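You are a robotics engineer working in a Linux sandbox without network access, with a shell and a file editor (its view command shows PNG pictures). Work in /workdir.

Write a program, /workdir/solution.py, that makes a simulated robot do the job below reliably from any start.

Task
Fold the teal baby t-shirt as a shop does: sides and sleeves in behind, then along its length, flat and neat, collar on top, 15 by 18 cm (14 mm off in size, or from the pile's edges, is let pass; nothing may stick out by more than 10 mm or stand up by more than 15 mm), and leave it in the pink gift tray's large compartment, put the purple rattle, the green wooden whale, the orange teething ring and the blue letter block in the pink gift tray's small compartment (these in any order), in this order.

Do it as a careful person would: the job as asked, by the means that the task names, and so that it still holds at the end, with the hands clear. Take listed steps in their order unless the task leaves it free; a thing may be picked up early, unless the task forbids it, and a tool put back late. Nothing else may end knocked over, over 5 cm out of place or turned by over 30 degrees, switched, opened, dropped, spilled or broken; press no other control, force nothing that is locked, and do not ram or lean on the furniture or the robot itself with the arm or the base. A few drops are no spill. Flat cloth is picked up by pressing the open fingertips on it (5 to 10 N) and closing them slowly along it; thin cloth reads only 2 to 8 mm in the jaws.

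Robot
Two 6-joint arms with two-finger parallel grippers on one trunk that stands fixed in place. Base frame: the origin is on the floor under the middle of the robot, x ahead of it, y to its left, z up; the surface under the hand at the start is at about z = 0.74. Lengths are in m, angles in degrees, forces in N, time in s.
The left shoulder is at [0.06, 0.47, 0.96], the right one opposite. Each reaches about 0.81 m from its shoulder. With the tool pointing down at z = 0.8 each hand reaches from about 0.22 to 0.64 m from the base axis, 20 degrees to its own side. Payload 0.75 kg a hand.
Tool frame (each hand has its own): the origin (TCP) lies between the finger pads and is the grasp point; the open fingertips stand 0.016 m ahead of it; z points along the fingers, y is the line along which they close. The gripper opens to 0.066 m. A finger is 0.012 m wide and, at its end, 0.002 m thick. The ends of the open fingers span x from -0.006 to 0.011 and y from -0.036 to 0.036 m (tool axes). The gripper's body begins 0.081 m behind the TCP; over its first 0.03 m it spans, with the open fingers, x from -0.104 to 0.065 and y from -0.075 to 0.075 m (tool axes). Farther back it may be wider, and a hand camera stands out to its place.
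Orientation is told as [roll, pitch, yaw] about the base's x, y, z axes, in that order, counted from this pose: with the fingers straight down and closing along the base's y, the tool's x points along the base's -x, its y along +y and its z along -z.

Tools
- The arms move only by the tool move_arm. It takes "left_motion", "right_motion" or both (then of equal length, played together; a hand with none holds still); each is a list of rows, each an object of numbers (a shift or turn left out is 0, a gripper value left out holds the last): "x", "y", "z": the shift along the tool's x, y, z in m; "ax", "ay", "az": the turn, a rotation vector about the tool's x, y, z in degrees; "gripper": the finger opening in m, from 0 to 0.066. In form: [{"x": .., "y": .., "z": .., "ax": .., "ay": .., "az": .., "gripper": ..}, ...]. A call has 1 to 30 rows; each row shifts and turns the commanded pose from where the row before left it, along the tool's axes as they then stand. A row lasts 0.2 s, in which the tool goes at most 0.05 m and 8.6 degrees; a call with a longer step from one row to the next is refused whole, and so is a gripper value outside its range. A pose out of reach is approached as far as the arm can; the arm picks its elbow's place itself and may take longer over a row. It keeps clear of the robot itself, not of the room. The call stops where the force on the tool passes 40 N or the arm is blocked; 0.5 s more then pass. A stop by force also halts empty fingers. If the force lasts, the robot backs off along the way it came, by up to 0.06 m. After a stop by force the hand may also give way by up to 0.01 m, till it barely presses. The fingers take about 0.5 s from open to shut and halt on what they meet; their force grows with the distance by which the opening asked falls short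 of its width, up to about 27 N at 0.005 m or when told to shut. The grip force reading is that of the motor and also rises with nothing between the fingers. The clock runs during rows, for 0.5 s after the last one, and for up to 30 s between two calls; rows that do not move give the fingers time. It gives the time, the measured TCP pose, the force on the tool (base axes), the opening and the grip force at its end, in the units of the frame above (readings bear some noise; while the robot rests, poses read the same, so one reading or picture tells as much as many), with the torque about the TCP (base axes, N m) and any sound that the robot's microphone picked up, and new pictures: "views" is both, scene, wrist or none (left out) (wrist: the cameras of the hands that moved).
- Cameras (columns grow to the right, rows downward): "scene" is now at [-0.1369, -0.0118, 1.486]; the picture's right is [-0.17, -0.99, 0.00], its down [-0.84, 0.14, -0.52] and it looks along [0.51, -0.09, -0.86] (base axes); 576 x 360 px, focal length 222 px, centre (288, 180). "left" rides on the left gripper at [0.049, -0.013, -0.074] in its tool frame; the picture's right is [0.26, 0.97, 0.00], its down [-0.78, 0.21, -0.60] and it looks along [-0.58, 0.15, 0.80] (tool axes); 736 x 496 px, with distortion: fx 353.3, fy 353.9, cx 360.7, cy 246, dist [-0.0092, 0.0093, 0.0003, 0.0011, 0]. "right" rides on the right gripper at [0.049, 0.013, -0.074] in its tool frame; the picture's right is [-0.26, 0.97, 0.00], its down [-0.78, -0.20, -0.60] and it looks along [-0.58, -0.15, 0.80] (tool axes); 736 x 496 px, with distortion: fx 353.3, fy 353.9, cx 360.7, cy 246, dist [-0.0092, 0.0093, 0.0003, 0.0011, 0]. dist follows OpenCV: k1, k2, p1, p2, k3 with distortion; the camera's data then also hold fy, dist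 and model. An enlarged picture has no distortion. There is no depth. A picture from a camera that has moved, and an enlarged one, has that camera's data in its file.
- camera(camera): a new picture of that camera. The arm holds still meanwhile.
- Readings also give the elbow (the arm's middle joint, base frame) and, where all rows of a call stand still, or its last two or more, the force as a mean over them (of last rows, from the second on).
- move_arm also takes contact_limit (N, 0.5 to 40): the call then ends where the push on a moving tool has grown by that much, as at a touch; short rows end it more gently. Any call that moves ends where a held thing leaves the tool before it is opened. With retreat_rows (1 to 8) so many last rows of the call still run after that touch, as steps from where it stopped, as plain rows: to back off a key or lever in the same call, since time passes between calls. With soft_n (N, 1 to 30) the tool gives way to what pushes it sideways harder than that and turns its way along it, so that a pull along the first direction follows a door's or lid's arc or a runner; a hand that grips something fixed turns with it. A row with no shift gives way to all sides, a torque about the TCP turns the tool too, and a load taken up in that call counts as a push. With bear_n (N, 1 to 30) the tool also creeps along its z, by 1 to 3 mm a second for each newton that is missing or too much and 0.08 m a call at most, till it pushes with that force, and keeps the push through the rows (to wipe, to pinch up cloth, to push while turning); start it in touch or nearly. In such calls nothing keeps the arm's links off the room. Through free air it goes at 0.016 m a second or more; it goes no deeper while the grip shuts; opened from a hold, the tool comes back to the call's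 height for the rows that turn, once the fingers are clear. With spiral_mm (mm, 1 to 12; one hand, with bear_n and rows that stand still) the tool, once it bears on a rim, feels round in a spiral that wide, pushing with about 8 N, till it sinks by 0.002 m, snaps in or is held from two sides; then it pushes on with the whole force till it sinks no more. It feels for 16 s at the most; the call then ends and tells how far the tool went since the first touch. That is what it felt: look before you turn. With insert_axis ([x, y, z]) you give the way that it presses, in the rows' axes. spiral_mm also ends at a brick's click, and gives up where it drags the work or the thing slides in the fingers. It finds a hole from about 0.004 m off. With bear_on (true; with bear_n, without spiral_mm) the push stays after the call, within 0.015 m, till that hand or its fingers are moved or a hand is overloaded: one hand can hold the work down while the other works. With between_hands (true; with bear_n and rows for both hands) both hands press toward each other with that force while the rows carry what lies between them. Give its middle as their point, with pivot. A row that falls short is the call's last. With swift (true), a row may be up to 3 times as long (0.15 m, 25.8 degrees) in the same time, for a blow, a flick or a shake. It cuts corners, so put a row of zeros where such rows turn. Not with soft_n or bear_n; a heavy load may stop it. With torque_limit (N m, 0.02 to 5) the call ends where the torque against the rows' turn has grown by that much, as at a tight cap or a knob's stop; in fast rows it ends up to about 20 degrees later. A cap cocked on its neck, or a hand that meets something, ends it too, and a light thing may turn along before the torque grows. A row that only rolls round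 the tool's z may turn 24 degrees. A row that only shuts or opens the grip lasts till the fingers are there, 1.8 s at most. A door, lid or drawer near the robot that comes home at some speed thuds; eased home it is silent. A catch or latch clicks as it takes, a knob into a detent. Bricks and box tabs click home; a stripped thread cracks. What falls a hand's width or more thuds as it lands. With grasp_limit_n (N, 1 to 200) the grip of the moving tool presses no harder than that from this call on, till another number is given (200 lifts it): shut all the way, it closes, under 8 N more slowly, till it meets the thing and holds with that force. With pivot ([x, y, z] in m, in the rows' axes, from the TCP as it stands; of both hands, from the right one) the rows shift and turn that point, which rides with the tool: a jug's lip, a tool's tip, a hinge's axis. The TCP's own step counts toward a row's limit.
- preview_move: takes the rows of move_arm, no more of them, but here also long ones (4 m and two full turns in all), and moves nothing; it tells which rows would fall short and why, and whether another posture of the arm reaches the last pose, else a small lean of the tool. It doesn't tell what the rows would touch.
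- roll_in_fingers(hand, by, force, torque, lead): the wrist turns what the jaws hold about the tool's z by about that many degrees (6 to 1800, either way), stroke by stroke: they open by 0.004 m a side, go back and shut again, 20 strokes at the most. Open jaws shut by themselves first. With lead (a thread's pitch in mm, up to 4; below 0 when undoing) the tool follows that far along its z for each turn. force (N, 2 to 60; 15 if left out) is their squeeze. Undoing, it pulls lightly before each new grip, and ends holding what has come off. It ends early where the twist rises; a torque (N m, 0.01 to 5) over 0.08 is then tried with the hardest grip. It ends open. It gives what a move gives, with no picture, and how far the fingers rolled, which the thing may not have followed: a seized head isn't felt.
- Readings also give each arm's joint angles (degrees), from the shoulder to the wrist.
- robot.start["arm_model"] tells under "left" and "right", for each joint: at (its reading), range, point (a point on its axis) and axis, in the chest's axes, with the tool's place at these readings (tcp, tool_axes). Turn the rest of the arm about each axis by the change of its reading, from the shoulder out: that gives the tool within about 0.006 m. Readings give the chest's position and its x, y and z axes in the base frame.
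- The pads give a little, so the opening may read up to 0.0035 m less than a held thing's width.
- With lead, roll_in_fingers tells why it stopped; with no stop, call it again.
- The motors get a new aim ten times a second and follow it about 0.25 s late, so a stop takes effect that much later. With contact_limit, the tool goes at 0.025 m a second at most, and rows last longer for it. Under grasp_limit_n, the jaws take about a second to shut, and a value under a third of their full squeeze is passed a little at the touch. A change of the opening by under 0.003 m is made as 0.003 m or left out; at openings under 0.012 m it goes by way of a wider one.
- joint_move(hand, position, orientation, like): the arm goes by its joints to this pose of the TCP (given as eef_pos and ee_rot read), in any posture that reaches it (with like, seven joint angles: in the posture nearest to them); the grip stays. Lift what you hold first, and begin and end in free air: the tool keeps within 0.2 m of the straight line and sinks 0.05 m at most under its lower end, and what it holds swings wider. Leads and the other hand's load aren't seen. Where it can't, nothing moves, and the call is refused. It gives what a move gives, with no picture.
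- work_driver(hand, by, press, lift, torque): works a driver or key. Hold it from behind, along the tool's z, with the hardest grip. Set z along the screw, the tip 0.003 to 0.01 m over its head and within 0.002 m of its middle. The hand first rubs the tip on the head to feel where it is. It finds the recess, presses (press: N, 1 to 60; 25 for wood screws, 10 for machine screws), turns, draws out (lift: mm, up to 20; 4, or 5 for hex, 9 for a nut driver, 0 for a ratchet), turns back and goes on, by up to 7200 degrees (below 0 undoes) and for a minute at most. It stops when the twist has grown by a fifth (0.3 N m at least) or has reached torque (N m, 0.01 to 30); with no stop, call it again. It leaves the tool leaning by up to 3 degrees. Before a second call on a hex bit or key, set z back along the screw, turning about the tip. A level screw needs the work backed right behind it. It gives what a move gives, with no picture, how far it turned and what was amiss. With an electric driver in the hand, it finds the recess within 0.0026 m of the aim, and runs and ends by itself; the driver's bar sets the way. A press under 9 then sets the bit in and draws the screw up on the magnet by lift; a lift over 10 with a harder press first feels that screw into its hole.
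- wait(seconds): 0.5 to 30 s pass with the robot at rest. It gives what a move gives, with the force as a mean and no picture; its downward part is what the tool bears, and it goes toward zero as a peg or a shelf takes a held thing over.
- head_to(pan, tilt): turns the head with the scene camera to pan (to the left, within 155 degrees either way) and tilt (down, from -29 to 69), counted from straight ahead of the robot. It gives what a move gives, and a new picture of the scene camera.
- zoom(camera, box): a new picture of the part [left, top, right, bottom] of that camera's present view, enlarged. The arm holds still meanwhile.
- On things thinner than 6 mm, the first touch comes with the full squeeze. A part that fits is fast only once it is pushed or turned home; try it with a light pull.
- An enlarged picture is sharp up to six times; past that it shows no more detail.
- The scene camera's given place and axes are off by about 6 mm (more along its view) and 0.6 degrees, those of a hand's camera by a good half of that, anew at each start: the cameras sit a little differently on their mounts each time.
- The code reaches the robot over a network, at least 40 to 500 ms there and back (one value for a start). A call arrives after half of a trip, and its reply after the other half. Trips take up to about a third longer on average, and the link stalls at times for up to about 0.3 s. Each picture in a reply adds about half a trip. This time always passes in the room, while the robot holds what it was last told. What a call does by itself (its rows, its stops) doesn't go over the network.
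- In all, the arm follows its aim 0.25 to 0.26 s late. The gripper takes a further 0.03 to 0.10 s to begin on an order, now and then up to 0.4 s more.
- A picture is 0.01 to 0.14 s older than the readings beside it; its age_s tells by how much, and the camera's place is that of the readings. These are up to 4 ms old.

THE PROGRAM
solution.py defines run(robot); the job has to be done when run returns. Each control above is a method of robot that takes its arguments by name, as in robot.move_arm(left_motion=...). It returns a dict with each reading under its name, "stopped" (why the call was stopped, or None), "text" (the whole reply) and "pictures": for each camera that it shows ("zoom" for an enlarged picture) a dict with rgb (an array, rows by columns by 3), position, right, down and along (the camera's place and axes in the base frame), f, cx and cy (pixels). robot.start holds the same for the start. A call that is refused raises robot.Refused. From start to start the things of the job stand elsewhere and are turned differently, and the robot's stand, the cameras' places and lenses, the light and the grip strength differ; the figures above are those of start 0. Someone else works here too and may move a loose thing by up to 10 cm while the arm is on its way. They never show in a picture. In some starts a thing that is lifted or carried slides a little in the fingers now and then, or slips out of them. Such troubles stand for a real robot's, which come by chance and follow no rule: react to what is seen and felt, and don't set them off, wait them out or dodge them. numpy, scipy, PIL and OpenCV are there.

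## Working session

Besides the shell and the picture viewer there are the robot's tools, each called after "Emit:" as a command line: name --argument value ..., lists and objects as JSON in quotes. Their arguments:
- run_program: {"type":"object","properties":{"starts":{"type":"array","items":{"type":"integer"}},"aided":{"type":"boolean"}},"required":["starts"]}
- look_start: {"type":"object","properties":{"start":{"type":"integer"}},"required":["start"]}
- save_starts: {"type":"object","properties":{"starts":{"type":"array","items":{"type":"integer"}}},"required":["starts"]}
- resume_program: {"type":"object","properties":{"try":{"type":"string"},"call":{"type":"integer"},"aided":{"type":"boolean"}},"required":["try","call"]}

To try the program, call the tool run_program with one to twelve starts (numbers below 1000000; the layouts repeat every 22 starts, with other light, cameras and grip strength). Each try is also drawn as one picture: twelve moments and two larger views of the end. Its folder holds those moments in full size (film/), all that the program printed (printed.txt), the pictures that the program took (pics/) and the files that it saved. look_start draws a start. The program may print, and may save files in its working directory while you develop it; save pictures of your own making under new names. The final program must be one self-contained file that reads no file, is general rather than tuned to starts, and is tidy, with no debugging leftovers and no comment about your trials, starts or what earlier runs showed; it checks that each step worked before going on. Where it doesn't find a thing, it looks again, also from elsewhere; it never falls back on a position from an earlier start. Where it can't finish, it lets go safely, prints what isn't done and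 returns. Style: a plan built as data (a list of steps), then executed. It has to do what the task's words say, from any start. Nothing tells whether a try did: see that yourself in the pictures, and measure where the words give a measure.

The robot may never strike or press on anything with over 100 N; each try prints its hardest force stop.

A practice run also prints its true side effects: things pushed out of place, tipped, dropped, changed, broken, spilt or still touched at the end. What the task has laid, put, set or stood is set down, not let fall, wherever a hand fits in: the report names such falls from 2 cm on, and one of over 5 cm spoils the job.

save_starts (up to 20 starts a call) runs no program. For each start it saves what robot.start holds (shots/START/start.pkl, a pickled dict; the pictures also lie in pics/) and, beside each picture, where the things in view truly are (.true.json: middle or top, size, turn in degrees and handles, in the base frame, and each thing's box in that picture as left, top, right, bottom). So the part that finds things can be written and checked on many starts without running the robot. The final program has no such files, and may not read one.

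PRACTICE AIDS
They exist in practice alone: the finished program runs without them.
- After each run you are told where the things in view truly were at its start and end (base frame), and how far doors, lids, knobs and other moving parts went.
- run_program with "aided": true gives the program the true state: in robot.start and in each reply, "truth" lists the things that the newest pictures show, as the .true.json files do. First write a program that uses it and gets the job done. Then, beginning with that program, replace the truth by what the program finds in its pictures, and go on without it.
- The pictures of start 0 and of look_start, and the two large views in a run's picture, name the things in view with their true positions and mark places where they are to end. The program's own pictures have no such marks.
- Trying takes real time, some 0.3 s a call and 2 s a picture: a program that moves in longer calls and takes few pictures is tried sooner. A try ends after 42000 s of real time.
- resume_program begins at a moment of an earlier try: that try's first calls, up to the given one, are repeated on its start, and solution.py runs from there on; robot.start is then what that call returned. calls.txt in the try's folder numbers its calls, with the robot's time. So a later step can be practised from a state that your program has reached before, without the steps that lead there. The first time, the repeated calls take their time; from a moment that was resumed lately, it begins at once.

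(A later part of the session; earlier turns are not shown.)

View /workdir/tmp/a.png

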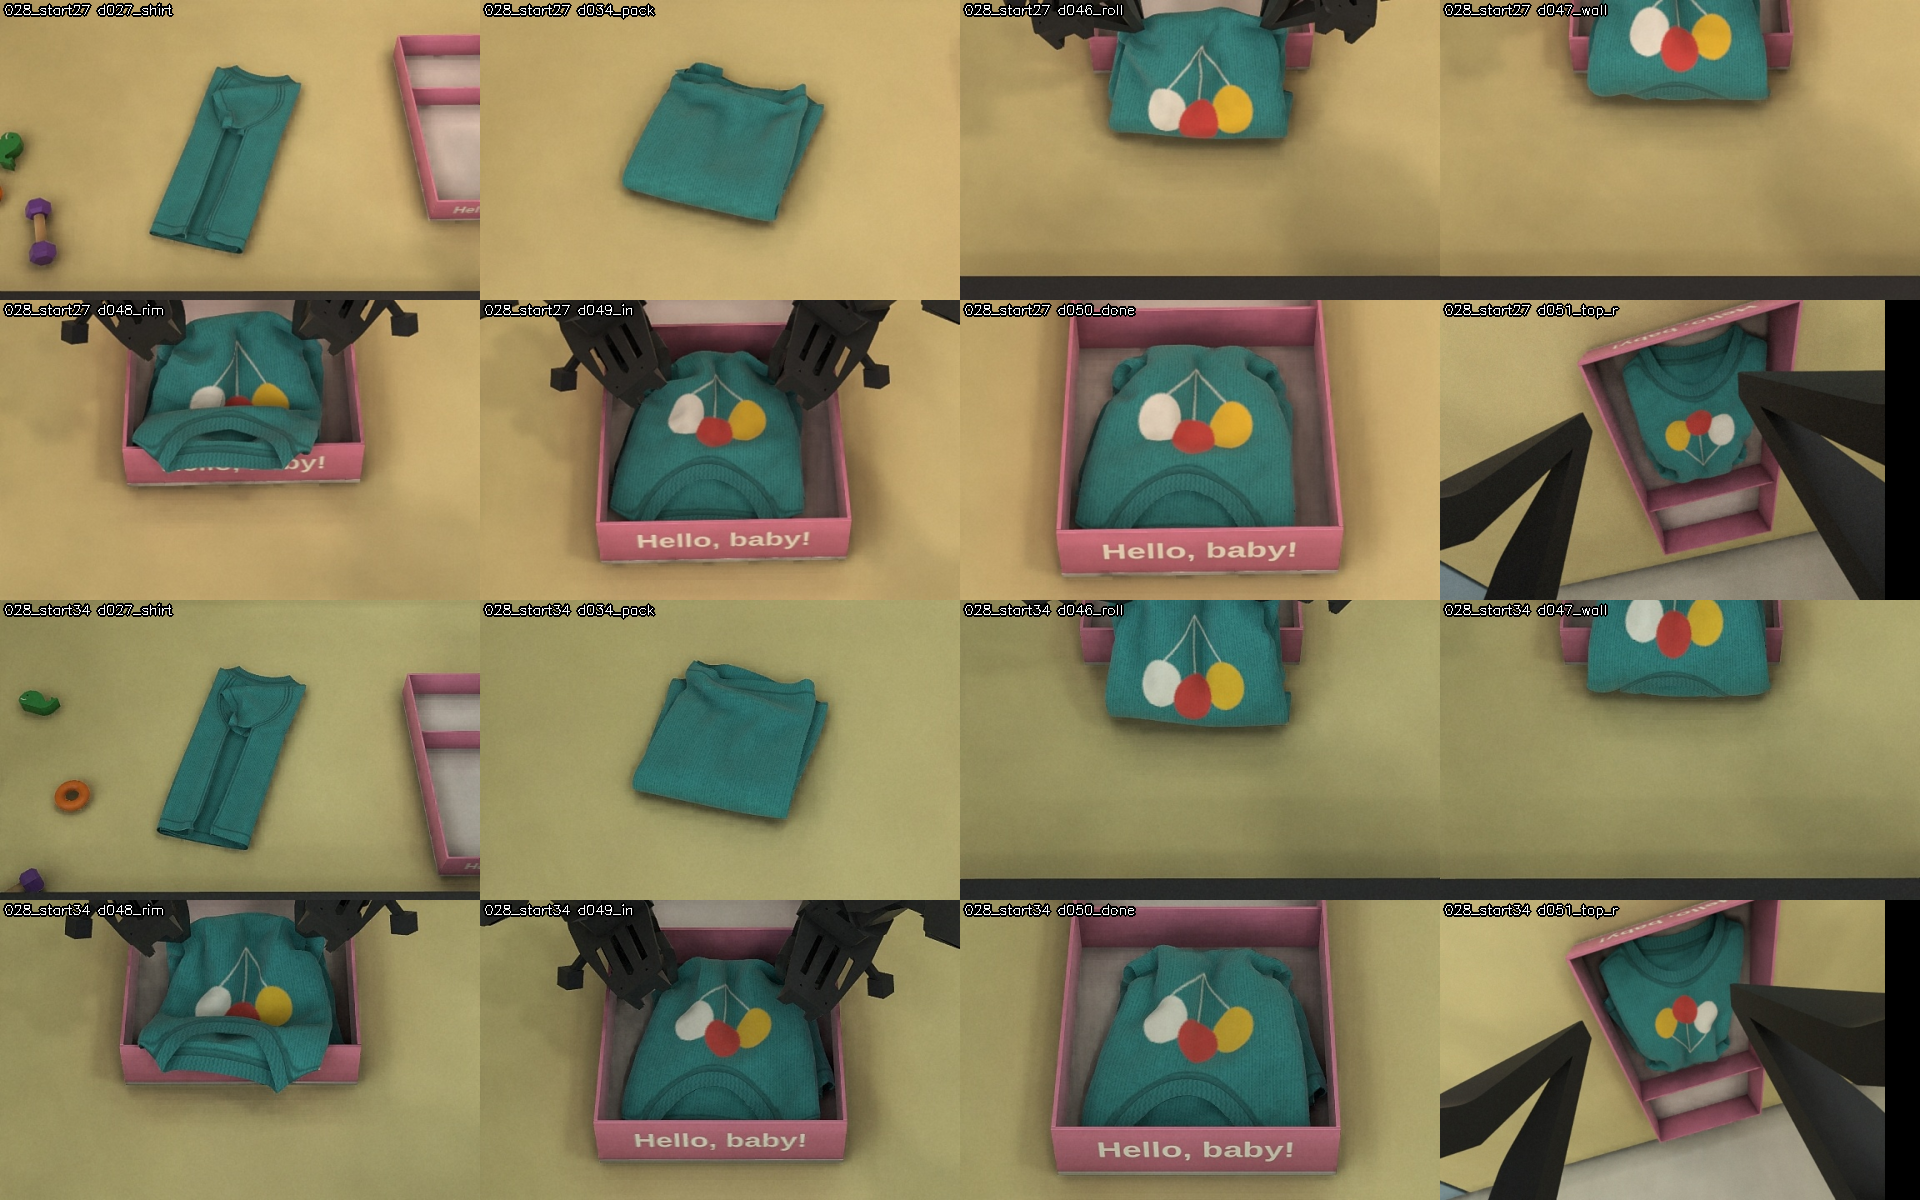

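```bash
cd /workdir && ls && ls dev && wc -l dev/*.py && cat dev/mk.sh && cat dev/core.py
```

```text
dev
pics
runs
shots
solution.py
start0
tmp
an1.py
an2.py
an3.py
an4.py
an5.py
an6.py
an7.py
an8.py
base.py
cloth.py
cloth_025.py
cloth_old.py
core.py
core_old.py
e1.py
e10.py
e11.py
e12.py
e13.py
e14.py
e2.py
e3.py
e4.py
e5.py
e6.py
e7.py
e8.py
e9.py
hm.py
job.py
job_025.py
lg.sh
load.py
mk.sh
sheet.py
show.sh
t1.py
things.py
x1.py
x2.py
    11 dev/an1.py
    54 dev/an2.py
    18 dev/an3.py
    38 dev/an4.py
    30 dev/an5.py
    31 dev/an6.py
     8 dev/an7.py
    15 dev/an8.py
   110 dev/base.py
   195 dev/cloth.py
   193 dev/cloth_025.py
   120 dev/cloth_old.py
   515 dev/core.py
   527 dev/core_old.py
    22 dev/e1.py
    91 dev/e10.py
   110 dev/e11.py
   113 dev/e12.py
   123 dev/e13.py
    19 dev/e14.py
    19 dev/e2.py
    67 dev/e3.py
    37 dev/e4.py
    47 dev/e5.py
    43 dev/e6.py
    25 dev/e7.py
    47 dev/e8.py
    31 dev/e9.py
    47 dev/hm.py
   530 dev/job.py
   519 dev/job_025.py
    10 dev/load.py
    16 dev/sheet.py
    13 dev/t1.py
   139 dev/things.py
    39 dev/x1.py
    91 dev/x2.py
  4063 total
#!/bin/bash
# usage: mk.sh [resume_folder calls] ; extra python for dev_setup in $EXTRA ; extra file in $X ; number of steps in $N
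cd /workdir
cat dev/core.py dev/things.py dev/cloth.py dev/job.py $X | grep -v '^    job, plan = Job(Rig(robot)), make_plan()' > solution.py
if [ -n "$1" ]; then
cat >> solution.py <<F
def dev_setup(robot):
    job, purpose = load_job(robot, '$1', $2); plan = make_plan(); plan = plan[[s[0] for s in plan].index(purpose):]
F
else
cat >> solution.py <<F
def dev_setup(robot):
    job, plan = Job(Rig(robot)), make_plan(); job.rig.robot = Counting(robot)
F
fi
cat >> solution.py <<F
    $EXTRA
    return job, plan[:$N]
F
python3 -m pyflakes solution.py 2>/dev/null; python3 -c "import ast;ast.parse(open('solution.py').read())"
import re
from dataclasses import dataclass, field
from itertools import product

import cv2
import numpy as np
from scipy.optimize import least_squares
from scipy.spatial.transform import Rotation
import time, os, pickle  #dbg

# ---------------------------------------------------------------- geometry

TABLE = 0.74                    # height of the table top
CLOTH = TABLE + 0.004           # height of the flat shirt's edge
UP = np.array([0.0, 0.0, 1.0])
DOWN = np.diag([-1.0, 1.0, -1.0])   # tool axes with the fingers straight down
HANDS = ("left", "right")
SIDE = {"left": 1, "right": -1}
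OTHER = {"left": "right", "right": "left"}


class Failure(Exception):
    """A step could not be done."""


def vec(*values):
    return np.array(values, float)


def turn(rotvec):
    return Rotation.from_rotvec(rotvec).as_matrix()


def rotvec(matrix):
    return Rotation.from_matrix(matrix).as_rotvec()


def orient(heading, tilt=0.0, roll=0.0):
    """Tool axes: fingers down, leaning by tilt toward heading, closing across it."""
    return Rotation.from_euler("ZYX", [heading, -tilt, roll], degrees=True).as_matrix() @ DOWN


def unit(degrees):
    return vec(np.cos(np.radians(degrees)), np.sin(np.radians(degrees)), 0.0)


def bearing(direction):
    return np.degrees(np.arctan2(direction[1], direction[0]))


def wrap(angle, period=360.0):
    return (angle + period / 2) % period - period / 2


class Frame:
    """A place on the table: u runs along the angle, v to its left."""

    def __init__(self, x, y, angle):
        self.origin, self.angle = vec(x, y, TABLE), angle
        self.u, self.v = unit(angle), unit(angle + 90)

    def at(self, u, v, height=0.0):
        return self.origin + u * self.u + v * self.v + height * UP

    def carry(self, points):
        """The base coordinates of points given as rows of u, v and, if they have one, height."""
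        return self.origin + points @ np.stack([self.u, self.v, UP])[:points.shape[1]]

    def local(self, points):
        offset = np.asarray(points)[..., :2] - self.origin[:2]
        return np.stack([offset @ self.u[:2], offset @ self.v[:2]], -1)

    def toward(self, goal, share):
        return Frame(*(self.origin + share * (goal.origin - self.origin))[:2],
                     self.angle + share * wrap(goal.angle - self.angle))

    def near(self, other, distance, angle):
        return np.linalg.norm(self.origin - other.origin) < distance and abs(wrap(self.angle - other.angle)) < angle
    def __repr__(self): return 'Frame(%.4f, %.4f, %.1f)' % (*self.origin[:2], self.angle)  #dbg


def outline_distance(points, polygon):
    """Signed distance of 2D points from a closed polygon."""
    edge = np.roll(polygon, -1, 0) - polygon
    offset = points[:, None] - polygon
    share = np.clip((offset * edge).sum(-1) / (edge * edge).sum(-1), 0, 1)
    offset = offset - share[..., None] * edge
    distance = np.hypot(offset[..., 0], offset[..., 1])
    rows, nearest = np.arange(len(points)), distance.argmin(1)
    edge, offset = edge[nearest], offset[rows, nearest]
    return distance[rows, nearest] * np.sign(edge[:, 0] * offset[:, 1] - edge[:, 1] * offset[:, 0])


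# -------------------------------------------------------------- kinematics

UPPER_ARM, FOREARM, HAND = 0.3059, 0.3, 0.216   # HAND: wrist to fingertips
TIP = 0.016                                     # fingertips ahead of the TCP
TOOL_IN_WRIST = np.array([[0.0, 0, 1], [0, 1, 0], [-1, 0, 0]])
STIFFNESS = vec(60, 265, 227, 14, 40, 14)       # of the joints, N m per radian
BODY = np.array([(0.065, 0, -0.097), (-0.104, 0, -0.097), (0, 0.085, -0.097), (0, -0.085, -0.097)])
ROBOT_FRONT, ROOM_LEFT = 0.177, 0.66            # the gripper's body stays between these


class Arm:
    """One arm. A pose is (middle of the fingertips, tool axes)."""

    def __init__(self, name, reply):
        self.name = name
        self.shoulder = vec(*reply["chest position"]) + vec(*reply["arm_model"][name]["point"][1])
        self.errors = np.zeros(12)          # joint zeros, camera shift, camera turn
        self.command = self.reading(reply)  # as the motors count it
        self.trim = np.zeros(3)             # added to every aim, against friction and sag
        self.aim = self.command
        self.exact = True                   # whether the command is known exactly

    def follow(self, command, reply, cut_short):
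        """Keep track of a move: its last command or, if it was cut short, where the arm has got to."""
        self.command = self.reading(reply) if cut_short else command
        if cut_short:
            self.trim, self.exact = np.zeros(3), False
        tip, axes = self.true(self.command)
        self.aim = tip - self.trim, axes

    def reading(self, reply):
        axes = Rotation.from_euler("xyz", reply[self.name + "_ee_rot"], degrees=True).as_matrix() @ DOWN
        return vec(*reply[self.name + "_eef_pos"]) + TIP * axes[:, 2], axes

    def joints(self, pose):
        wrist = pose[0] - HAND * pose[1][:, 2] - self.shoulder
        out, span = np.hypot(wrist[0], wrist[1]), np.linalg.norm(wrist)
        azimuth = np.arctan2(wrist[1], wrist[0])
        cosine = (UPPER_ARM ** 2 + span ** 2 - FOREARM ** 2) / (2 * UPPER_ARM * span)
        upper = np.arctan2(wrist[2], out) + np.arccos(np.clip(cosine, -1, 1))
        fore = np.arctan2(wrist[2] - UPPER_ARM * np.sin(upper), out - UPPER_ARM * np.cos(upper))
        base = Rotation.from_euler("ZY", [azimuth, -fore]).as_matrix()
        hand = Rotation.from_matrix(base.T @ pose[1] @ TOOL_IN_WRIST.T).as_euler("XYX")
        return vec(azimuth, upper, fore - upper, *hand)

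    def pose(self, joints):
        azimuth, upper, fore = joints[0], joints[1], joints[1] + joints[2]
        axes = (Rotation.from_euler("ZY", [azimuth, -fore]) * Rotation.from_euler("XYX", joints[3:])).as_matrix()
        axes = axes @ TOOL_IN_WRIST
        out = UPPER_ARM * np.cos(upper) + FOREARM * np.cos(fore)
        height = UPPER_ARM * np.sin(upper) + FOREARM * np.sin(fore)
        return self.shoulder + vec(out * np.cos(azimuth), out * np.sin(azimuth), height) + HAND * axes[:, 2], axes

    def true(self, read):
        return self.pose(self.joints(read) + self.errors[:6])

    def as_read(self, true):
        return self.pose(self.joints(true) - self.errors[:6])

    def pushing(self, pose, force):
        """The aim at which the soft joints keep the fingertips at the pose while they push with the force."""
        joints = self.joints(pose)
        levers = np.array([self.pose(joints + step)[0] - self.pose(joints)[0] for step in 1e-5 * np.eye(6)]) / 1e-5
        return self.pose(joints + levers @ force / STIFFNESS)

    def reaches(self, pose):
        if np.linalg.norm(pose[0] - HAND * pose[1][:, 2] - self.shoulder) > 0.583:
            return False
        joints = np.degrees(self.joints(pose))
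        return joints[1] > 13.5 and abs(joints[5]) < 170

    def has_room(self, pose, margin=0.0):
        tip, axes = self.as_read(pose)
        body = tip + BODY @ axes.T
        return body[:, 0].min() > ROBOT_FRONT + margin and body[:, 1].max() < ROOM_LEFT

    def leaned(self, tip, axes, toward=None, most=48):
        """The pose with the least further lean that is in reach: toward a heading if that will do, else outward."""
        outward = bearing(tip - self.shoulder)
        for heading, lean in product([outward] if toward is None else [toward, outward], range(most + 1)):
            pose = tip, turn(np.radians(lean) * unit(heading - 90)) @ axes
            if self.reaches(pose):
                return pose
        raise Failure(f"the {self.name} hand does not reach its place")

    def level(self, tip, heading, most=48):
        """A pose in reach whose fingers close along the table, across the heading."""
        outward = abs(wrap(bearing(tip - self.shoulder) - heading)) < 90
        return self.leaned(tip, orient(heading), heading if outward else heading + 180, most)


# ----------------------------------------------------------------- cameras

class View:
    """A picture with its camera's corrected place and axes."""

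    def __init__(self, picture, arm=None, reply=None):
        self.rgb, self.arm = picture["rgb"], arm
        self.focal = vec(picture["f"], picture.get("fy", picture["f"]))
        self.centre = vec(picture["cx"], picture["cy"])
        self.dist = np.array(picture.get("dist", np.zeros(5)), float)
        left, _, right = np.linalg.svd(np.stack([picture["right"], picture["down"], picture["along"]], 1))
        self.given = vec(*picture["position"]), left @ right
        if arm:
            read = arm.reading(reply)
            self.joints = arm.joints(read)
            self.given = read[1].T @ (self.given[0] - read[0]), read[1].T @ self.given[1]
        self.place, self.axes = self.given

    def correct(self, errors):
        """Apply a mount's shift and turn, preceded for a hand camera by the joint zeros."""
        self.place, self.axes = self.given[0] + errors[-6:-3], turn(errors[-3:]) @ self.given[1]
        if self.arm:
            self.tool = self.arm.pose(self.joints + errors[:6])
            self.place, self.axes = self.tool[0] + self.tool[1] @ self.place, self.tool[1] @ self.axes
        return self

    def rays(self, pixels):
        flat = (np.atleast_2d(pixels) + 0.5 - self.centre) / self.focal
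        if self.dist.any():
            flat = cv2.undistortPoints(flat[:, None], np.eye(3), self.dist)[:, 0]
        return np.column_stack([flat, np.ones(len(flat))])

    def meet(self, rays, height):
        rays = rays @ self.axes.T
        return self.place + rays * ((height - self.place[2]) / np.minimum(rays[:, 2], -1e-3))[:, None]

    def points(self, pixels, height):
        return self.meet(self.rays(pixels), height)

    def pixels(self, points):
        local = (np.atleast_2d(points) - self.place) @ self.axes
        flat = local[:, :2] / np.maximum(local[:, 2:], 1e-3)
        radius2 = (flat ** 2).sum(1, keepdims=True)
        return flat * (1 + self.dist[0] * radius2 + self.dist[1] * radius2 ** 2) * self.focal + self.centre - 0.5

    def shares(self):
        """Red, green and blue shares of each pixel, and its brightness."""
        rgb = cv2.GaussianBlur(self.rgb, (0, 0), 0.8).astype(np.float32)
        total = rgb.sum(-1) + 1
        return rgb[..., 0] / total, rgb[..., 1] / total, rgb[..., 2] / total, total


def box(size):
    return np.ones((size, size), np.uint8)


def cloth_mask(view):
    red, green, blue, total = view.shares()
    mask = (green - red > 0.09) & (blue - red > 0.07) & (abs(green - blue) < 0.085) & (total > 80)
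    return cv2.morphologyEx(mask.astype(np.uint8), cv2.MORPH_OPEN, box(3))


def table_mask(view):
    red, green, blue, total = view.shares()
    mask = (red - blue > 0.05) & (green - blue > 0.05) & (abs(red - green) < 0.06) & (total > 170)
    return mask.astype(np.uint8)


def cloth_edge(view, ground=None, count=150):
    """Pixels (to a fraction) where the shirt borders on the ground, by default the table."""
    cloth = cloth_mask(view)
    ground = table_mask(view) if ground is None else ground
    outlines = [c[:, 0] for c in cv2.findContours(cloth, cv2.RETR_EXTERNAL, cv2.CHAIN_APPROX_NONE)[0]
                if cv2.contourArea(c) > 300]
    if not outlines:
        return np.zeros((0, 2))
    col, row = np.concatenate(outlines).T
    beside = cv2.dilate(cv2.erode(ground, box(3)), box(11))
    foreign = cv2.dilate(cv2.erode(1 - (cloth | ground), box(5)), box(13))
    keep = (beside[row, col] > 0) & (foreign[row, col] == 0)
    keep &= (col > 4) & (row > 4) & (col < cloth.shape[1] - 5) & (row < cloth.shape[0] - 5)
    stride = max(1, keep.sum() // count)
    col, row = col[keep][::stride], row[keep][::stride]
    if not len(col):
        return np.zeros((0, 2))
    soft = cv2.GaussianBlur(cloth.astype(np.float32), (0, 0), 2)
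    normal = -np.stack([cv2.Sobel(soft, -1, 1, 0)[row, col], cv2.Sobel(soft, -1, 0, 1)[row, col]], -1)
    normal /= np.linalg.norm(normal, axis=1, keepdims=True) + 1e-9
    pixels, steps = np.column_stack([col, row]), np.arange(-3, 4.01, 0.25)
    across = (pixels[:, None] + steps[:, None] * normal[:, None]).astype(np.float32)
    red = cv2.GaussianBlur(view.rgb[..., 0].astype(np.float32), (0, 0), 0.8)
    rise = np.maximum(np.diff(cv2.remap(red, across[..., 0], across[..., 1], cv2.INTER_LINEAR), axis=1), 0) ** 2
    return pixels + normal * (rise @ (steps[1:] - 0.125) / (rise.sum(1) + 1e-9))[:, None]


# The flat shirt's outline: u from the hem to the collar, v to the side.
HALF_SHIRT = np.array([(0.0, 0.1356), (0.2055, 0.1358), (0.1911, 0.1729), (0.2666, 0.2208), (0.2955, 0.1717),
                       (0.3151, 0.1331), (0.3475, 0.0593), (0.3585, 0.0462), (0.3474, 0.0243)])
SHIRT = np.concatenate([HALF_SHIRT, [(0.3442, 0.0)], HALF_SHIRT[::-1] * [1, -1]])
SHIRT_MIDDLE = 0.183


def fit_outline(points, polygon, guess, within=0.004):
    """The frame in which the polygon fits the points, and the share of points that lie on it."""
    state = vec(*guess.origin[:2], guess.angle)
    for scale in (0.01, within / 4):
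        fit = least_squares(lambda s: outline_distance(Frame(*s).local(points), polygon) / scale, state,
                            x_scale=[0.01, 0.01, 3], loss="cauchy", max_nfev=30)
        state = fit.x
    return Frame(*state), np.mean(abs(fit.fun) < 4)


def fingertip_corners(views):
    """The outer corner of each open fingertip: (point in tool axes, pixel) pairs."""
    brightest = np.max([cv2.GaussianBlur(view.rgb, (0, 0), 0.7).max(-1) for view in views], 0).astype(np.float32)
    view, found = views[0], []
    for side in (1, -1):
        corner = vec(0.008, 0.033 * side, 0)
        col, row = np.round(view.pixels(view.tool[0] + view.tool[1] @ corner)[0]).astype(int)
        patch = cv2.resize(brightest[row - 40:row + 40, col - 40:col + 40], None, fx=4, fy=4)
        dark = patch < (np.percentile(patch, 4) + np.percentile(patch, 50)) / 2
        count, labels, stats, _ = cv2.connectedComponentsWithStats(dark.astype(np.uint8))
        if count > 1:
            rows, cols = np.nonzero(labels == 1 + stats[1:, 4].argmax())
            score = -rows - cols * side * (0.15 if side == SIDE[view.arm.name] else 1.0)
            best = score > score.max() - 2
            found.append((corner, (vec(cols[best].mean(), rows[best].mean()) + 0.5) / 4 - 40.5 + (col, row)))
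    return found


# ------------------------------------------------------------------- robot

OPEN = 0.066


def motion_row(before, after):
    """The row of move_arm that leads from a pose to (tip, axes, opening or None)."""
    shift = before[1].T @ (after[0] - TIP * after[1][:, 2] - before[0] + TIP * before[1][:, 2])
    spin = np.degrees(rotvec(before[1].T @ after[1]))
    row = {key: round(float(value), 6) for key, value in zip(("x", "y", "z", "ax", "ay", "az"), (*shift, *spin))}
    return row if after[2] is None else {**row, "gripper": float(after[2])}


class Rig:
    """The robot, moved and read in true base coordinates."""

    def __init__(self, robot):
        self.robot, self.reply = robot, robot.start
        self.arms = {hand: Arm(hand, robot.start) for hand in HANDS}
        self.scene_errors = np.zeros(6)
        self.scene = View(robot.start["pictures"]["scene"])
        self.t0 = time.time(); self.count = 0; self.trace = []; self.truth = robot.start.get('truth')  #dbg

    def where(self, hand):
        return self.arms[hand].true(self.arms[hand].reading(self.reply))

    def force(self, hand):
        return vec(*self.reply.get(hand + "_mean force", self.reply[hand + "_contact_force"]))

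    def opening(self, hand):
        return self.reply[hand + "_opening"]

    def play(self, paths, may_stop=False, **options):
        """Run {hand: [(tip, axes, opening or None), ...]}, a row each. Returns why it stopped, if it may."""
        arms = {hand: self.arms[hand] for hand in paths}
        goals = [{hand: (*arms[hand].as_read((tip + arms[hand].trim, axes)), opening)
                  for hand, (tip, axes, opening) in zip(paths, row)} for row in zip(*paths.values())]
        shortfalls = 0
        while goals:
            rows = [{hand: arm.command for hand, arm in arms.items()}]
            for goal in goals:
                parts = self.line(rows[-1], goal, 0.046, 8.4)
                rows += [{hand: (*pose[:2], goal[hand][2]) for hand, pose in zip(parts, row)}
                         for row in zip(*parts.values())]
            self.reply = self.robot.move_arm(**options, **{
                hand + "_motion": [motion_row(before[hand], after[hand]) for before, after in zip(rows, rows[1:31])]
                for hand in arms})
            short = dict(re.findall(r"(left|right) hand out of reach\D*(\d+)", self.reply["text"]))
            played = min(30, len(rows) - 1, *map(int, short.values()))
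            for hand, arm in arms.items():
                arm.follow(rows[played][hand][:2], self.reply, self.reply["stopped"] or hand in short)
            self.log_move(paths)  #dbg
            if self.reply["stopped"]:
                if may_stop:
                    return self.reply["stopped"]
                raise Failure(self.reply["stopped"].split(";")[0])
            goals, shortfalls = rows[played + 1:], shortfalls + bool(short)
            if shortfalls > 3:
                raise Failure(f"the {' and '.join(short)} hand does not reach its place")
        return None

    def synchronise(self, hand):
        """After a move that ended early, give the arm its command afresh as an absolute pose."""
        arm = self.arms[hand]
        if not arm.exact:
            tip, axes = arm.command
            self.reply = self.robot.joint_move(
                hand=hand, position=(tip - TIP * axes[:, 2]).tolist(), like=self.reply[hand + "_joint angles"],
                orientation=Rotation.from_matrix(axes @ DOWN).as_euler("xyz", degrees=True).tolist())
            arm.exact = not self.reply["stopped"]
            self.log_move([hand])  #dbg

    def line(self, starts, goals, step=0.035, spin=7.5, opening=None):
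        """Straight paths of equal length from starts to goals."""
        spins = {hand: rotvec(starts[hand][1].T @ goals[hand][1]) for hand in goals}
        rows = int(np.ceil(max(max(np.linalg.norm(goals[hand][0] - starts[hand][0]) / step,
                                   np.degrees(np.linalg.norm(spins[hand])) / spin, 1) for hand in goals)))
        return {hand: [(starts[hand][0] + (goals[hand][0] - starts[hand][0]) * k / rows,
                        starts[hand][1] @ turn(spins[hand] * k / rows), opening) for k in range(1, rows + 1)]
                for hand in goals}

    def go(self, *stages, step=0.035, spin=7.5, opening=None, rest=0, **options):
        """Move through the stages, each {hand: pose}, in straight lines."""
        at = {hand: self.arms[hand].aim for stage in stages for hand in stage}
        paths = {hand: [] for hand in at}
        for stage in stages:
            for hand, path in self.line(at, {**at, **stage}, step, spin, opening).items():
                paths[hand] += path
            at.update(stage)
        return self.play({hand: path + path[-1:] * rest for hand, path in paths.items()}, **options)

    def shifted(self, hands, shift):
        return {hand: (self.arms[hand].aim[0] + shift, self.arms[hand].aim[1]) for hand in hands}

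    def jaws(self, hands, openings, **options):
        return self.play({hand: [(*self.arms[hand].aim, opening) for opening in openings] for hand in hands},
                         **options)

    def untrim(self, hands):
        for hand in hands:
            self.arms[hand].trim = np.zeros(3)

    def settle(self, hands, within=0.0015, weights=(1, 1, 1), tries=3):
        """Trim the commands until the fingertips stand at their aims."""
        for _ in range(tries):
            misses = {hand: (self.arms[hand].aim[0] - self.where(hand)[0]) * weights for hand in hands}
            misses = {hand: miss for hand, miss in misses.items() if np.linalg.norm(miss) > within}
            if not misses:
                return
            for hand, miss in misses.items():
                self.arms[hand].trim = np.clip(self.arms[hand].trim + miss, -0.015, 0.015)
            self.jaws(misses, [None])

    def turn_head(self, pan, tilt):
        self.reply = self.robot.head_to(pan=pan, tilt=tilt)
        self.scene = View(self.reply["pictures"]["scene"]).correct(self.scene_errors)

    def look(self, point, width):
        """An enlarged scene picture that spans about this width at the point."""
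        rows, cols = self.scene.rgb.shape[:2]
        half = width / 2 * self.scene.focal[0] / ((point - self.scene.place) @ self.scene.axes[:, 2])
        half = np.clip(half, cols / 12, cols / 2) * vec(1, rows / cols)
        middle = np.clip(self.scene.pixels(point)[0], half, vec(cols, rows) - half)
        reply = self.robot.zoom(camera="scene", box=[int(round(v)) for v in (*(middle - half), *(middle + half))])
        self.truth = reply.get('truth') or self.truth  #dbg
        return View(reply["pictures"]["zoom"]).correct(self.scene_errors)

    def look_with(self, hand):
        picture = self.robot.camera(camera=hand)["pictures"][hand]
        return View(picture, self.arms[hand], self.reply).correct(self.arms[hand].errors)

    def calibrate(self, scene_views, hand_views, shirt):
        """Find the arms' and cameras' errors that make all views agree on the flat shirt."""
        views = scene_views + hand_views["left"] + hand_views["right"]
        rays = [view.rays(pixels) if len(pixels) else np.zeros((0, 3))
                for view in views for pixels in [cloth_edge(view, count=70)]]
        corners = {hand: fingertip_corners(hand_views[hand]) for hand in HANDS}
        arm_spread = vec(0.012, 0.006, 0.008, 0.04, 0.025, 0.04, *[0.002] * 3, *[0.005] * 3)
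        spread = np.concatenate([[0.004] * 3, [0.007] * 3, arm_spread, arm_spread])
        parts = {None: slice(3, 9), self.arms["left"]: slice(9, 21), self.arms["right"]: slice(21, 33)}

        def misfit(state, scale):
            frame, terms = Frame(*state[:3]), [state[3:] / spread]
            for view, ray in zip(views, rays):
                view.correct(state[parts[view.arm]])
                error = outline_distance(frame.local(view.meet(ray, CLOTH)), SHIRT) / scale
                terms.append(0.4 * np.sign(error) * np.sqrt(np.log1p(error ** 2)))
            for hand in HANDS:
                view = hand_views[hand][0]
                for corner, pixel in corners[hand]:
                    error = (view.pixels(view.tool[0] + view.tool[1] @ corner)[0] - pixel) / 8000 / scale
                    terms.append(3 * np.arctan(error / 3))
            return np.concatenate(terms)

        state = np.concatenate([shirt.origin[:2], [shirt.angle], np.zeros(30)])
        for scale in (0.015, 0.004, 0.0012):
            state = least_squares(misfit, state, args=(scale,), x_scale=[0.01, 0.01, 1, *spread], max_nfev=8).x
        misfit(state, scale)
        shirt = Frame(*state[:3])
        agreement = [np.mean(abs(outline_distance(shirt.local(view.meet(ray, CLOTH)), SHIRT)) < 0.004)
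                     for view, ray in zip(views, rays) if len(ray)]
        self.scene_errors = state[parts[None]]
        self.scene.correct(self.scene_errors)
        for arm in self.arms.values():
            arm.errors, arm.trim = state[parts[arm]], np.zeros(3)
            arm.aim = arm.true(arm.command)
        self.note('calib', shirt, np.round(agreement, 2), [len(r) for r in rays], '\n ', np.round(state[3:9] * ([1000] * 3 + [57.3] * 3), 1), *[np.round(a.errors * ([57.3] * 6 + [1000] * 3 + [57.3] * 3), 1) for a in self.arms.values()])  #dbg
        return agreement
#dbg{
    def note(self, *a):
        with open('log.txt', 'a') as f: print('#', *a, file=f)
    def log_move(self, hs):
        import inspect
        names = [f.function for f in inspect.stack(0)[2:6] if f.function not in ('play', 'go', 'jaws', '<lambda>')]
        o = '%-9s w%.0f t%.1f' % (names[0][:9], time.time()-self.t0, self.reply['time'])
        for h in hs:
            a = self.arms[h]; p, R = self.where(h)
            o += ' | %s %s e%s r%s F%s o%.1f g%.0f' % (h[0], np.round(p*1000).astype(int), np.round((p-a.aim[0])*1000).astype(int), np.round(np.degrees(rotvec(R@a.aim[1].T))).astype(int), np.round(self.force(h)).astype(int), self.opening(h)*1000, self.reply[h+'_grasp_force'])
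        extra = [l for l in self.reply['text'].split('\n') if not l.startswith(('left_', 'right_', 'time', 'chest', 'head', 'left joints', 'right joints'))]
        with open('log.txt', 'a') as f: print(o, self.reply['stopped'] or '', *[e[:200] for e in extra if not self.reply['stopped']], file=f)
        with open('trace.pkl', 'ab') as f: pickle.dump((names[0], {k: v for k, v in self.reply.items() if k not in ('pictures', 'truth')}, {h: (a.command, a.aim, a.trim, a.errors) for h, a in self.arms.items()}, self.scene_errors), f)
    def keep(self, view, tag):
        self.count += 1; cv2.imwrite('d%03d_%s.jpg' % (self.count, tag), view.rgb[..., ::-1], [cv2.IMWRITE_JPEG_QUALITY, 95])
        with open('views.pkl', 'ab') as f: pickle.dump((self.count, tag, {k: (v.name if k == 'arm' and v else v) for k, v in view.__dict__.items() if k != 'rgb'}), f)
        return view
    def snap(self, tag, point, width=0.55): return self.keep(self.look(point, width), tag)
    def snap_hand(self, tag, hand): return self.keep(self.look_with(hand), tag + '_' + hand[0])
    def shirt_truth(self, frame):
        t = self.thing('shirt')
        if t: self.note('truth top %.3f' % t['top_z'], 'corners', *[np.round(frame.local(p) * 1000).astype(int) for p in t['corners']], 'own', *[np.round([*frame.local(p) * 1000, p[2] * 1000 - 740]).astype(int) for p in t['own_corners']], 'neck', np.round(frame.local(t['neck']) * 1000).astype(int))
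    def lean(self, R): return round(float(np.degrees(np.arccos(np.clip(-R[2, 2], -1, 1)))))
    def thing(self, name):
        for t in self.truth or []:
            if t['name'].endswith(name): return t
#dbg}


#dbg{
def start_no(): return int(os.getcwd().split('start')[-1].split('_')[0])
def run_no(): return int(os.path.basename(os.getcwd()).split('_')[0])
#dbg}
```

```bash
cd /workdir && cat dev/cloth.py
```

```text
# ------------------------------------------------------------- basic moves

def park(rig, hands, opening=None):
    rig.untrim(hands)
    rig.go({hand: (vec(0.3, 0.46 * SIDE[hand], 0.97), orient(0)) for hand in hands}, step=0.04, opening=opening)
    for hand in hands:
        rig.synchronise(hand)


def withdraw(rig, hands):
    """Lift the hands and park them, the one nearer to the robot first."""
    rig.untrim(hands)
    aims = {hand: rig.arms[hand].aim for hand in hands}
    rig.go({hand: rig.arms[hand].leaned(vec(*tip[:2], max(tip[2], TABLE + 0.11)), axes)
            for hand, (tip, axes) in aims.items()}, step=0.02)
    if len(hands) > 1:
        first = min(hands, key=lambda hand: aims[hand][0][0])
        rig.go(rig.shifted([first], vec(0, 0.14 * SIDE[first], 0.03)), step=0.04)
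    park(rig, hands)


def lower(rig, poses, heights, opening=None):
    """Bring the hands down over their poses in stages, trimming away what they miss."""
    def above(height):
        return {hand: rig.arms[hand].leaned(tip + height * UP, axes) if height > 0.05 else (tip + height * UP, axes)
                for hand, (tip, axes) in poses.items()}
    rig.go(above(0.085), above(heights[0]), opening=opening)
    for height in heights[1:]:
        for hand in poses:
            arm = rig.arms[hand]
            arm.trim = np.clip(arm.trim + 0.8 * (arm.aim[0] - rig.where(hand)[0]), -0.012, 0.012)
        rig.go(above(height), step=0.01)


def press(rig, poses, force):
    """Press the fingertips down: lightly first, then in full from the height at which they have come to rest."""
    def pushing(push):
        return {hand: rig.arms[hand].pushing(pose, -push * UP) for hand, pose in poses.items()}
    rig.go(poses, pushing(3), step=0.006, rest=1)
    poses = {hand: (tip + UP * np.clip(rig.where(hand)[0][2] - tip[2] - 0.001, -0.003, 0.006), axes)
             for hand, (tip, axes) in poses.items()}
    rig.go(pushing(force), step=0.006, rest=1)


def ease_off(rig, poses):
    """End a press: lift the hands a little from where they have come to stand."""
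    rig.untrim(poses)
    rig.go({hand: (rig.where(hand)[0] + 0.018 * UP, axes) for hand, (_, axes) in poses.items()}, step=0.01)


# ------------------------------------------------------------- cloth moves

def slide(rig, frame, goal, spots, force=8):
    """Press the open hands on the cloth at {hand: (u, v, height, heading)} and slide it from its frame to the goal."""
    def poses(at):
        return {hand: rig.arms[hand].level(at.at(*spot[:3]), at.angle + spot[3]) for hand, spot in spots.items()}
    start, end = poses(frame), poses(goal)
    lower(rig, start, [0.04, 0.022, 0.012], OPEN)
    press(rig, start, force)
    offsets = {hand: rig.where(hand)[0] - start[hand][0] for hand in spots}
    rig.go(*[{hand: rig.arms[hand].pushing((tip + offsets[hand] * UP, axes), -force * UP)
              for hand, (tip, axes) in poses(frame.toward(goal, k)).items()} for k in (1 / 3, 2 / 3, 1)],
           step=0.012, spin=3)
    misses = {hand: (end[hand][0] + offsets[hand] - rig.where(hand)[0]) * (1, 1, 0) for hand in spots}
    rig.go({hand: (rig.arms[hand].aim[0] + misses[hand], rig.arms[hand].aim[1]) for hand in spots}, step=0.012)
    ease_off(rig, end)
    withdraw(rig, list(spots))


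def pinch(rig, grasps, width, force):
    """Pinch up an edge with each hand, {hand: (point for the inner finger, outward direction, tool axes)}."""
    poses = {hand: (point + out * width / 2, axes) for hand, (point, out, axes) in grasps.items()}
    lower(rig, poses, [0.036, 0.02, 0.009], width)
    press(rig, poses, force)
    for h in grasps: rig.snap_hand('press', h)  #dbg
    for _ in range(3):
        start = max(map(rig.opening, grasps))
        if not rig.jaws(grasps, [*np.arange(start - 0.005, 0.008, -0.005), 0.0, 0.0], may_stop=True):
            break
    ease_off(rig, poses)
    for h in grasps: rig.snap_hand('shut', h)  #dbg
    check_hold(rig, grasps)


def check_hold(rig, hands):
    for hand in hands:
        if rig.opening(hand) < 0.0002:
            raise Failure(f"the {hand} hand holds no cloth")


def rolled(axes, out, degrees):
    """The axes turned so that the finger on the outward side stands lower."""
    return turn(np.radians(degrees) * np.cross(UP, out)) @ axes


def carry_over(rig, ends, apexes, rows=18):
    """Take the pinched cloth along arches to the end poses. An apex of 1 makes a half circle."""
    paths = {}
    for hand, (last, end_axes) in ends.items():
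        first, axes = rig.arms[hand].aim
        rise, paths[hand] = apexes[hand] * np.linalg.norm(last - first) / 2, []
        for k in np.linspace(0, 1, rows + 1)[1:]:
            share = (1 - np.cos(np.pi * k)) / 2
            tip = first + (last - first) * share + UP * rise * np.sin(np.pi * k)
            paths[hand].append((*rig.arms[hand].leaned(tip, axes @ turn(rotvec(axes.T @ end_axes) * share)), None))
    rig.play(paths)
    check_hold(rig, ends)


# -------------------------------------------------------- seeing the shirt

def search(rig, point, width):
    """Scene pictures to look for a thing in: round the point, then all over the table, then with the head turned."""
    yield rig.look(point, width)
    yield rig.look(vec(0.45, 0.03, TABLE), 1.4)
    for pan in (20, -20):
        rig.turn_head(pan, HEAD_TILT)
        view = rig.look(vec(0.45, 0.016 * pan, TABLE), 1.0)
        rig.turn_head(0, HEAD_TILT)
        yield view


def cloth_middle(view):
    count, labels, stats, _ = cv2.connectedComponentsWithStats(cloth_mask(view))
    if count < 2:
        return None
    rows, cols = np.nonzero(labels == 1 + stats[1:, 4].argmax())
    return view.points(vec(cols.mean(), rows.mean()), CLOTH)[0]


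def folded_outline(folds):
    """The shirt's outline, cut along the folds {side: (slope, offset)}."""
    polygon = SHIRT
    for side, line in folds.items():
        beyond, cut = side * polygon[:, 1] - np.polyval(line, polygon[:, 0]), []
        for k, point in enumerate(polygon):
            if beyond[k] * beyond[k - 1] < 0:
                cut.append(point + (polygon[k - 1] - point) * beyond[k] / (beyond[k] - beyond[k - 1]))
            if beyond[k] <= 0:
                cut.append(point)
        polygon = np.array(cut)
    return polygon


def find_shirt(rig, folds):
    """The frame of the shirt, flat but for the folds, with its origin in the middle of the hem."""
    for view in search(rig, vec(0.46, 0.02, TABLE), 0.75):
        rig.keep(view, 'shirt')  #dbg
        middle, edge = cloth_middle(view), cloth_edge(view, count=250)
        if middle is None or len(edge) < 40:
            continue
        fits = [fit_outline(view.points(edge, CLOTH), folded_outline(folds),
                            Frame(*(middle - SHIRT_MIDDLE * unit(angle))[:2], angle), 0.008) for angle in (0, -25, 25)]
        shirt, share = max(fits, key=lambda fit: fit[1])
        rig.note('shirt', shirt, round(share, 2))  #dbg
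        if share > 0.6:
            return shirt
    raise Failure("the shirt is not to be seen lying flat")


def measure_fold(rig, guess, folds, side):
    """The shirt's frame as its other half shows it, and the line of the fold on this side (None if hidden)."""
    view = rig.look(guess.at(0.17, 0), 0.6)
    rig.keep(view, 'fold')  #dbg
    points, shirt = view.points(cloth_edge(view, count=400), CLOTH), guess
    outline = folded_outline({other: line for other, line in folds.items() if other != side})
    for _ in range(2):
        half = points[side * shirt.local(points)[:, 1] < 0.02]
        if len(half) > 20:
            shirt, share = fit_outline(half, outline, shirt, 0.006)
    u, v = shirt.local(points).T
    on_fold = (side * v > 0.04) & (u > 0.02) & (u < 0.31)
    seen = on_fold.sum() > 20 and np.ptp(u[on_fold]) > 0.15
    line = np.polyfit(u[on_fold], side * v[on_fold], 1) if seen else None
    rig.note('fold', side, shirt, round(share, 2), len(points), None if line is None else (np.round(np.polyval(line, [0.03, 0.24]), 4), np.round([u[on_fold].min(), u[on_fold].max()], 2)))  #dbg
    return shirt, line


def measure_pack(view, guess, height):
    """The folded shirt's frame, with the origin in the middle of its near end, and its length and width."""
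    points = view.points(cloth_edge(view, 1 - cloth_mask(view), 400), height)
    if len(points) < 40:
        raise Failure("the folded shirt is not to be seen")
    u, v = guess.local(points).T
    v = v - (v.min() + v.max()) / 2
    flanks = [(side * v > 0.04) & (u > u.min() + 0.025) & (u < u.max() - 0.035) for side in (1, -1)]
    if min(flank.sum() for flank in flanks) < 5:
        raise Failure("the shirt does not lie as a pack")
    pack = Frame(*guess.origin[:2], guess.angle + np.degrees(np.mean([np.polyfit(u[k], v[k], 1)[0] for k in flanks])))
    u, v = pack.local(points).T
    middle = np.mean([np.median(v[flank]) for flank in flanks])
    end = np.median(u[(abs(v - middle) < 0.05) & (u < u.min() + 0.03)])
    return Frame(*pack.at(end, middle)[:2], pack.angle), u.max() - end, np.ptp(v)
```

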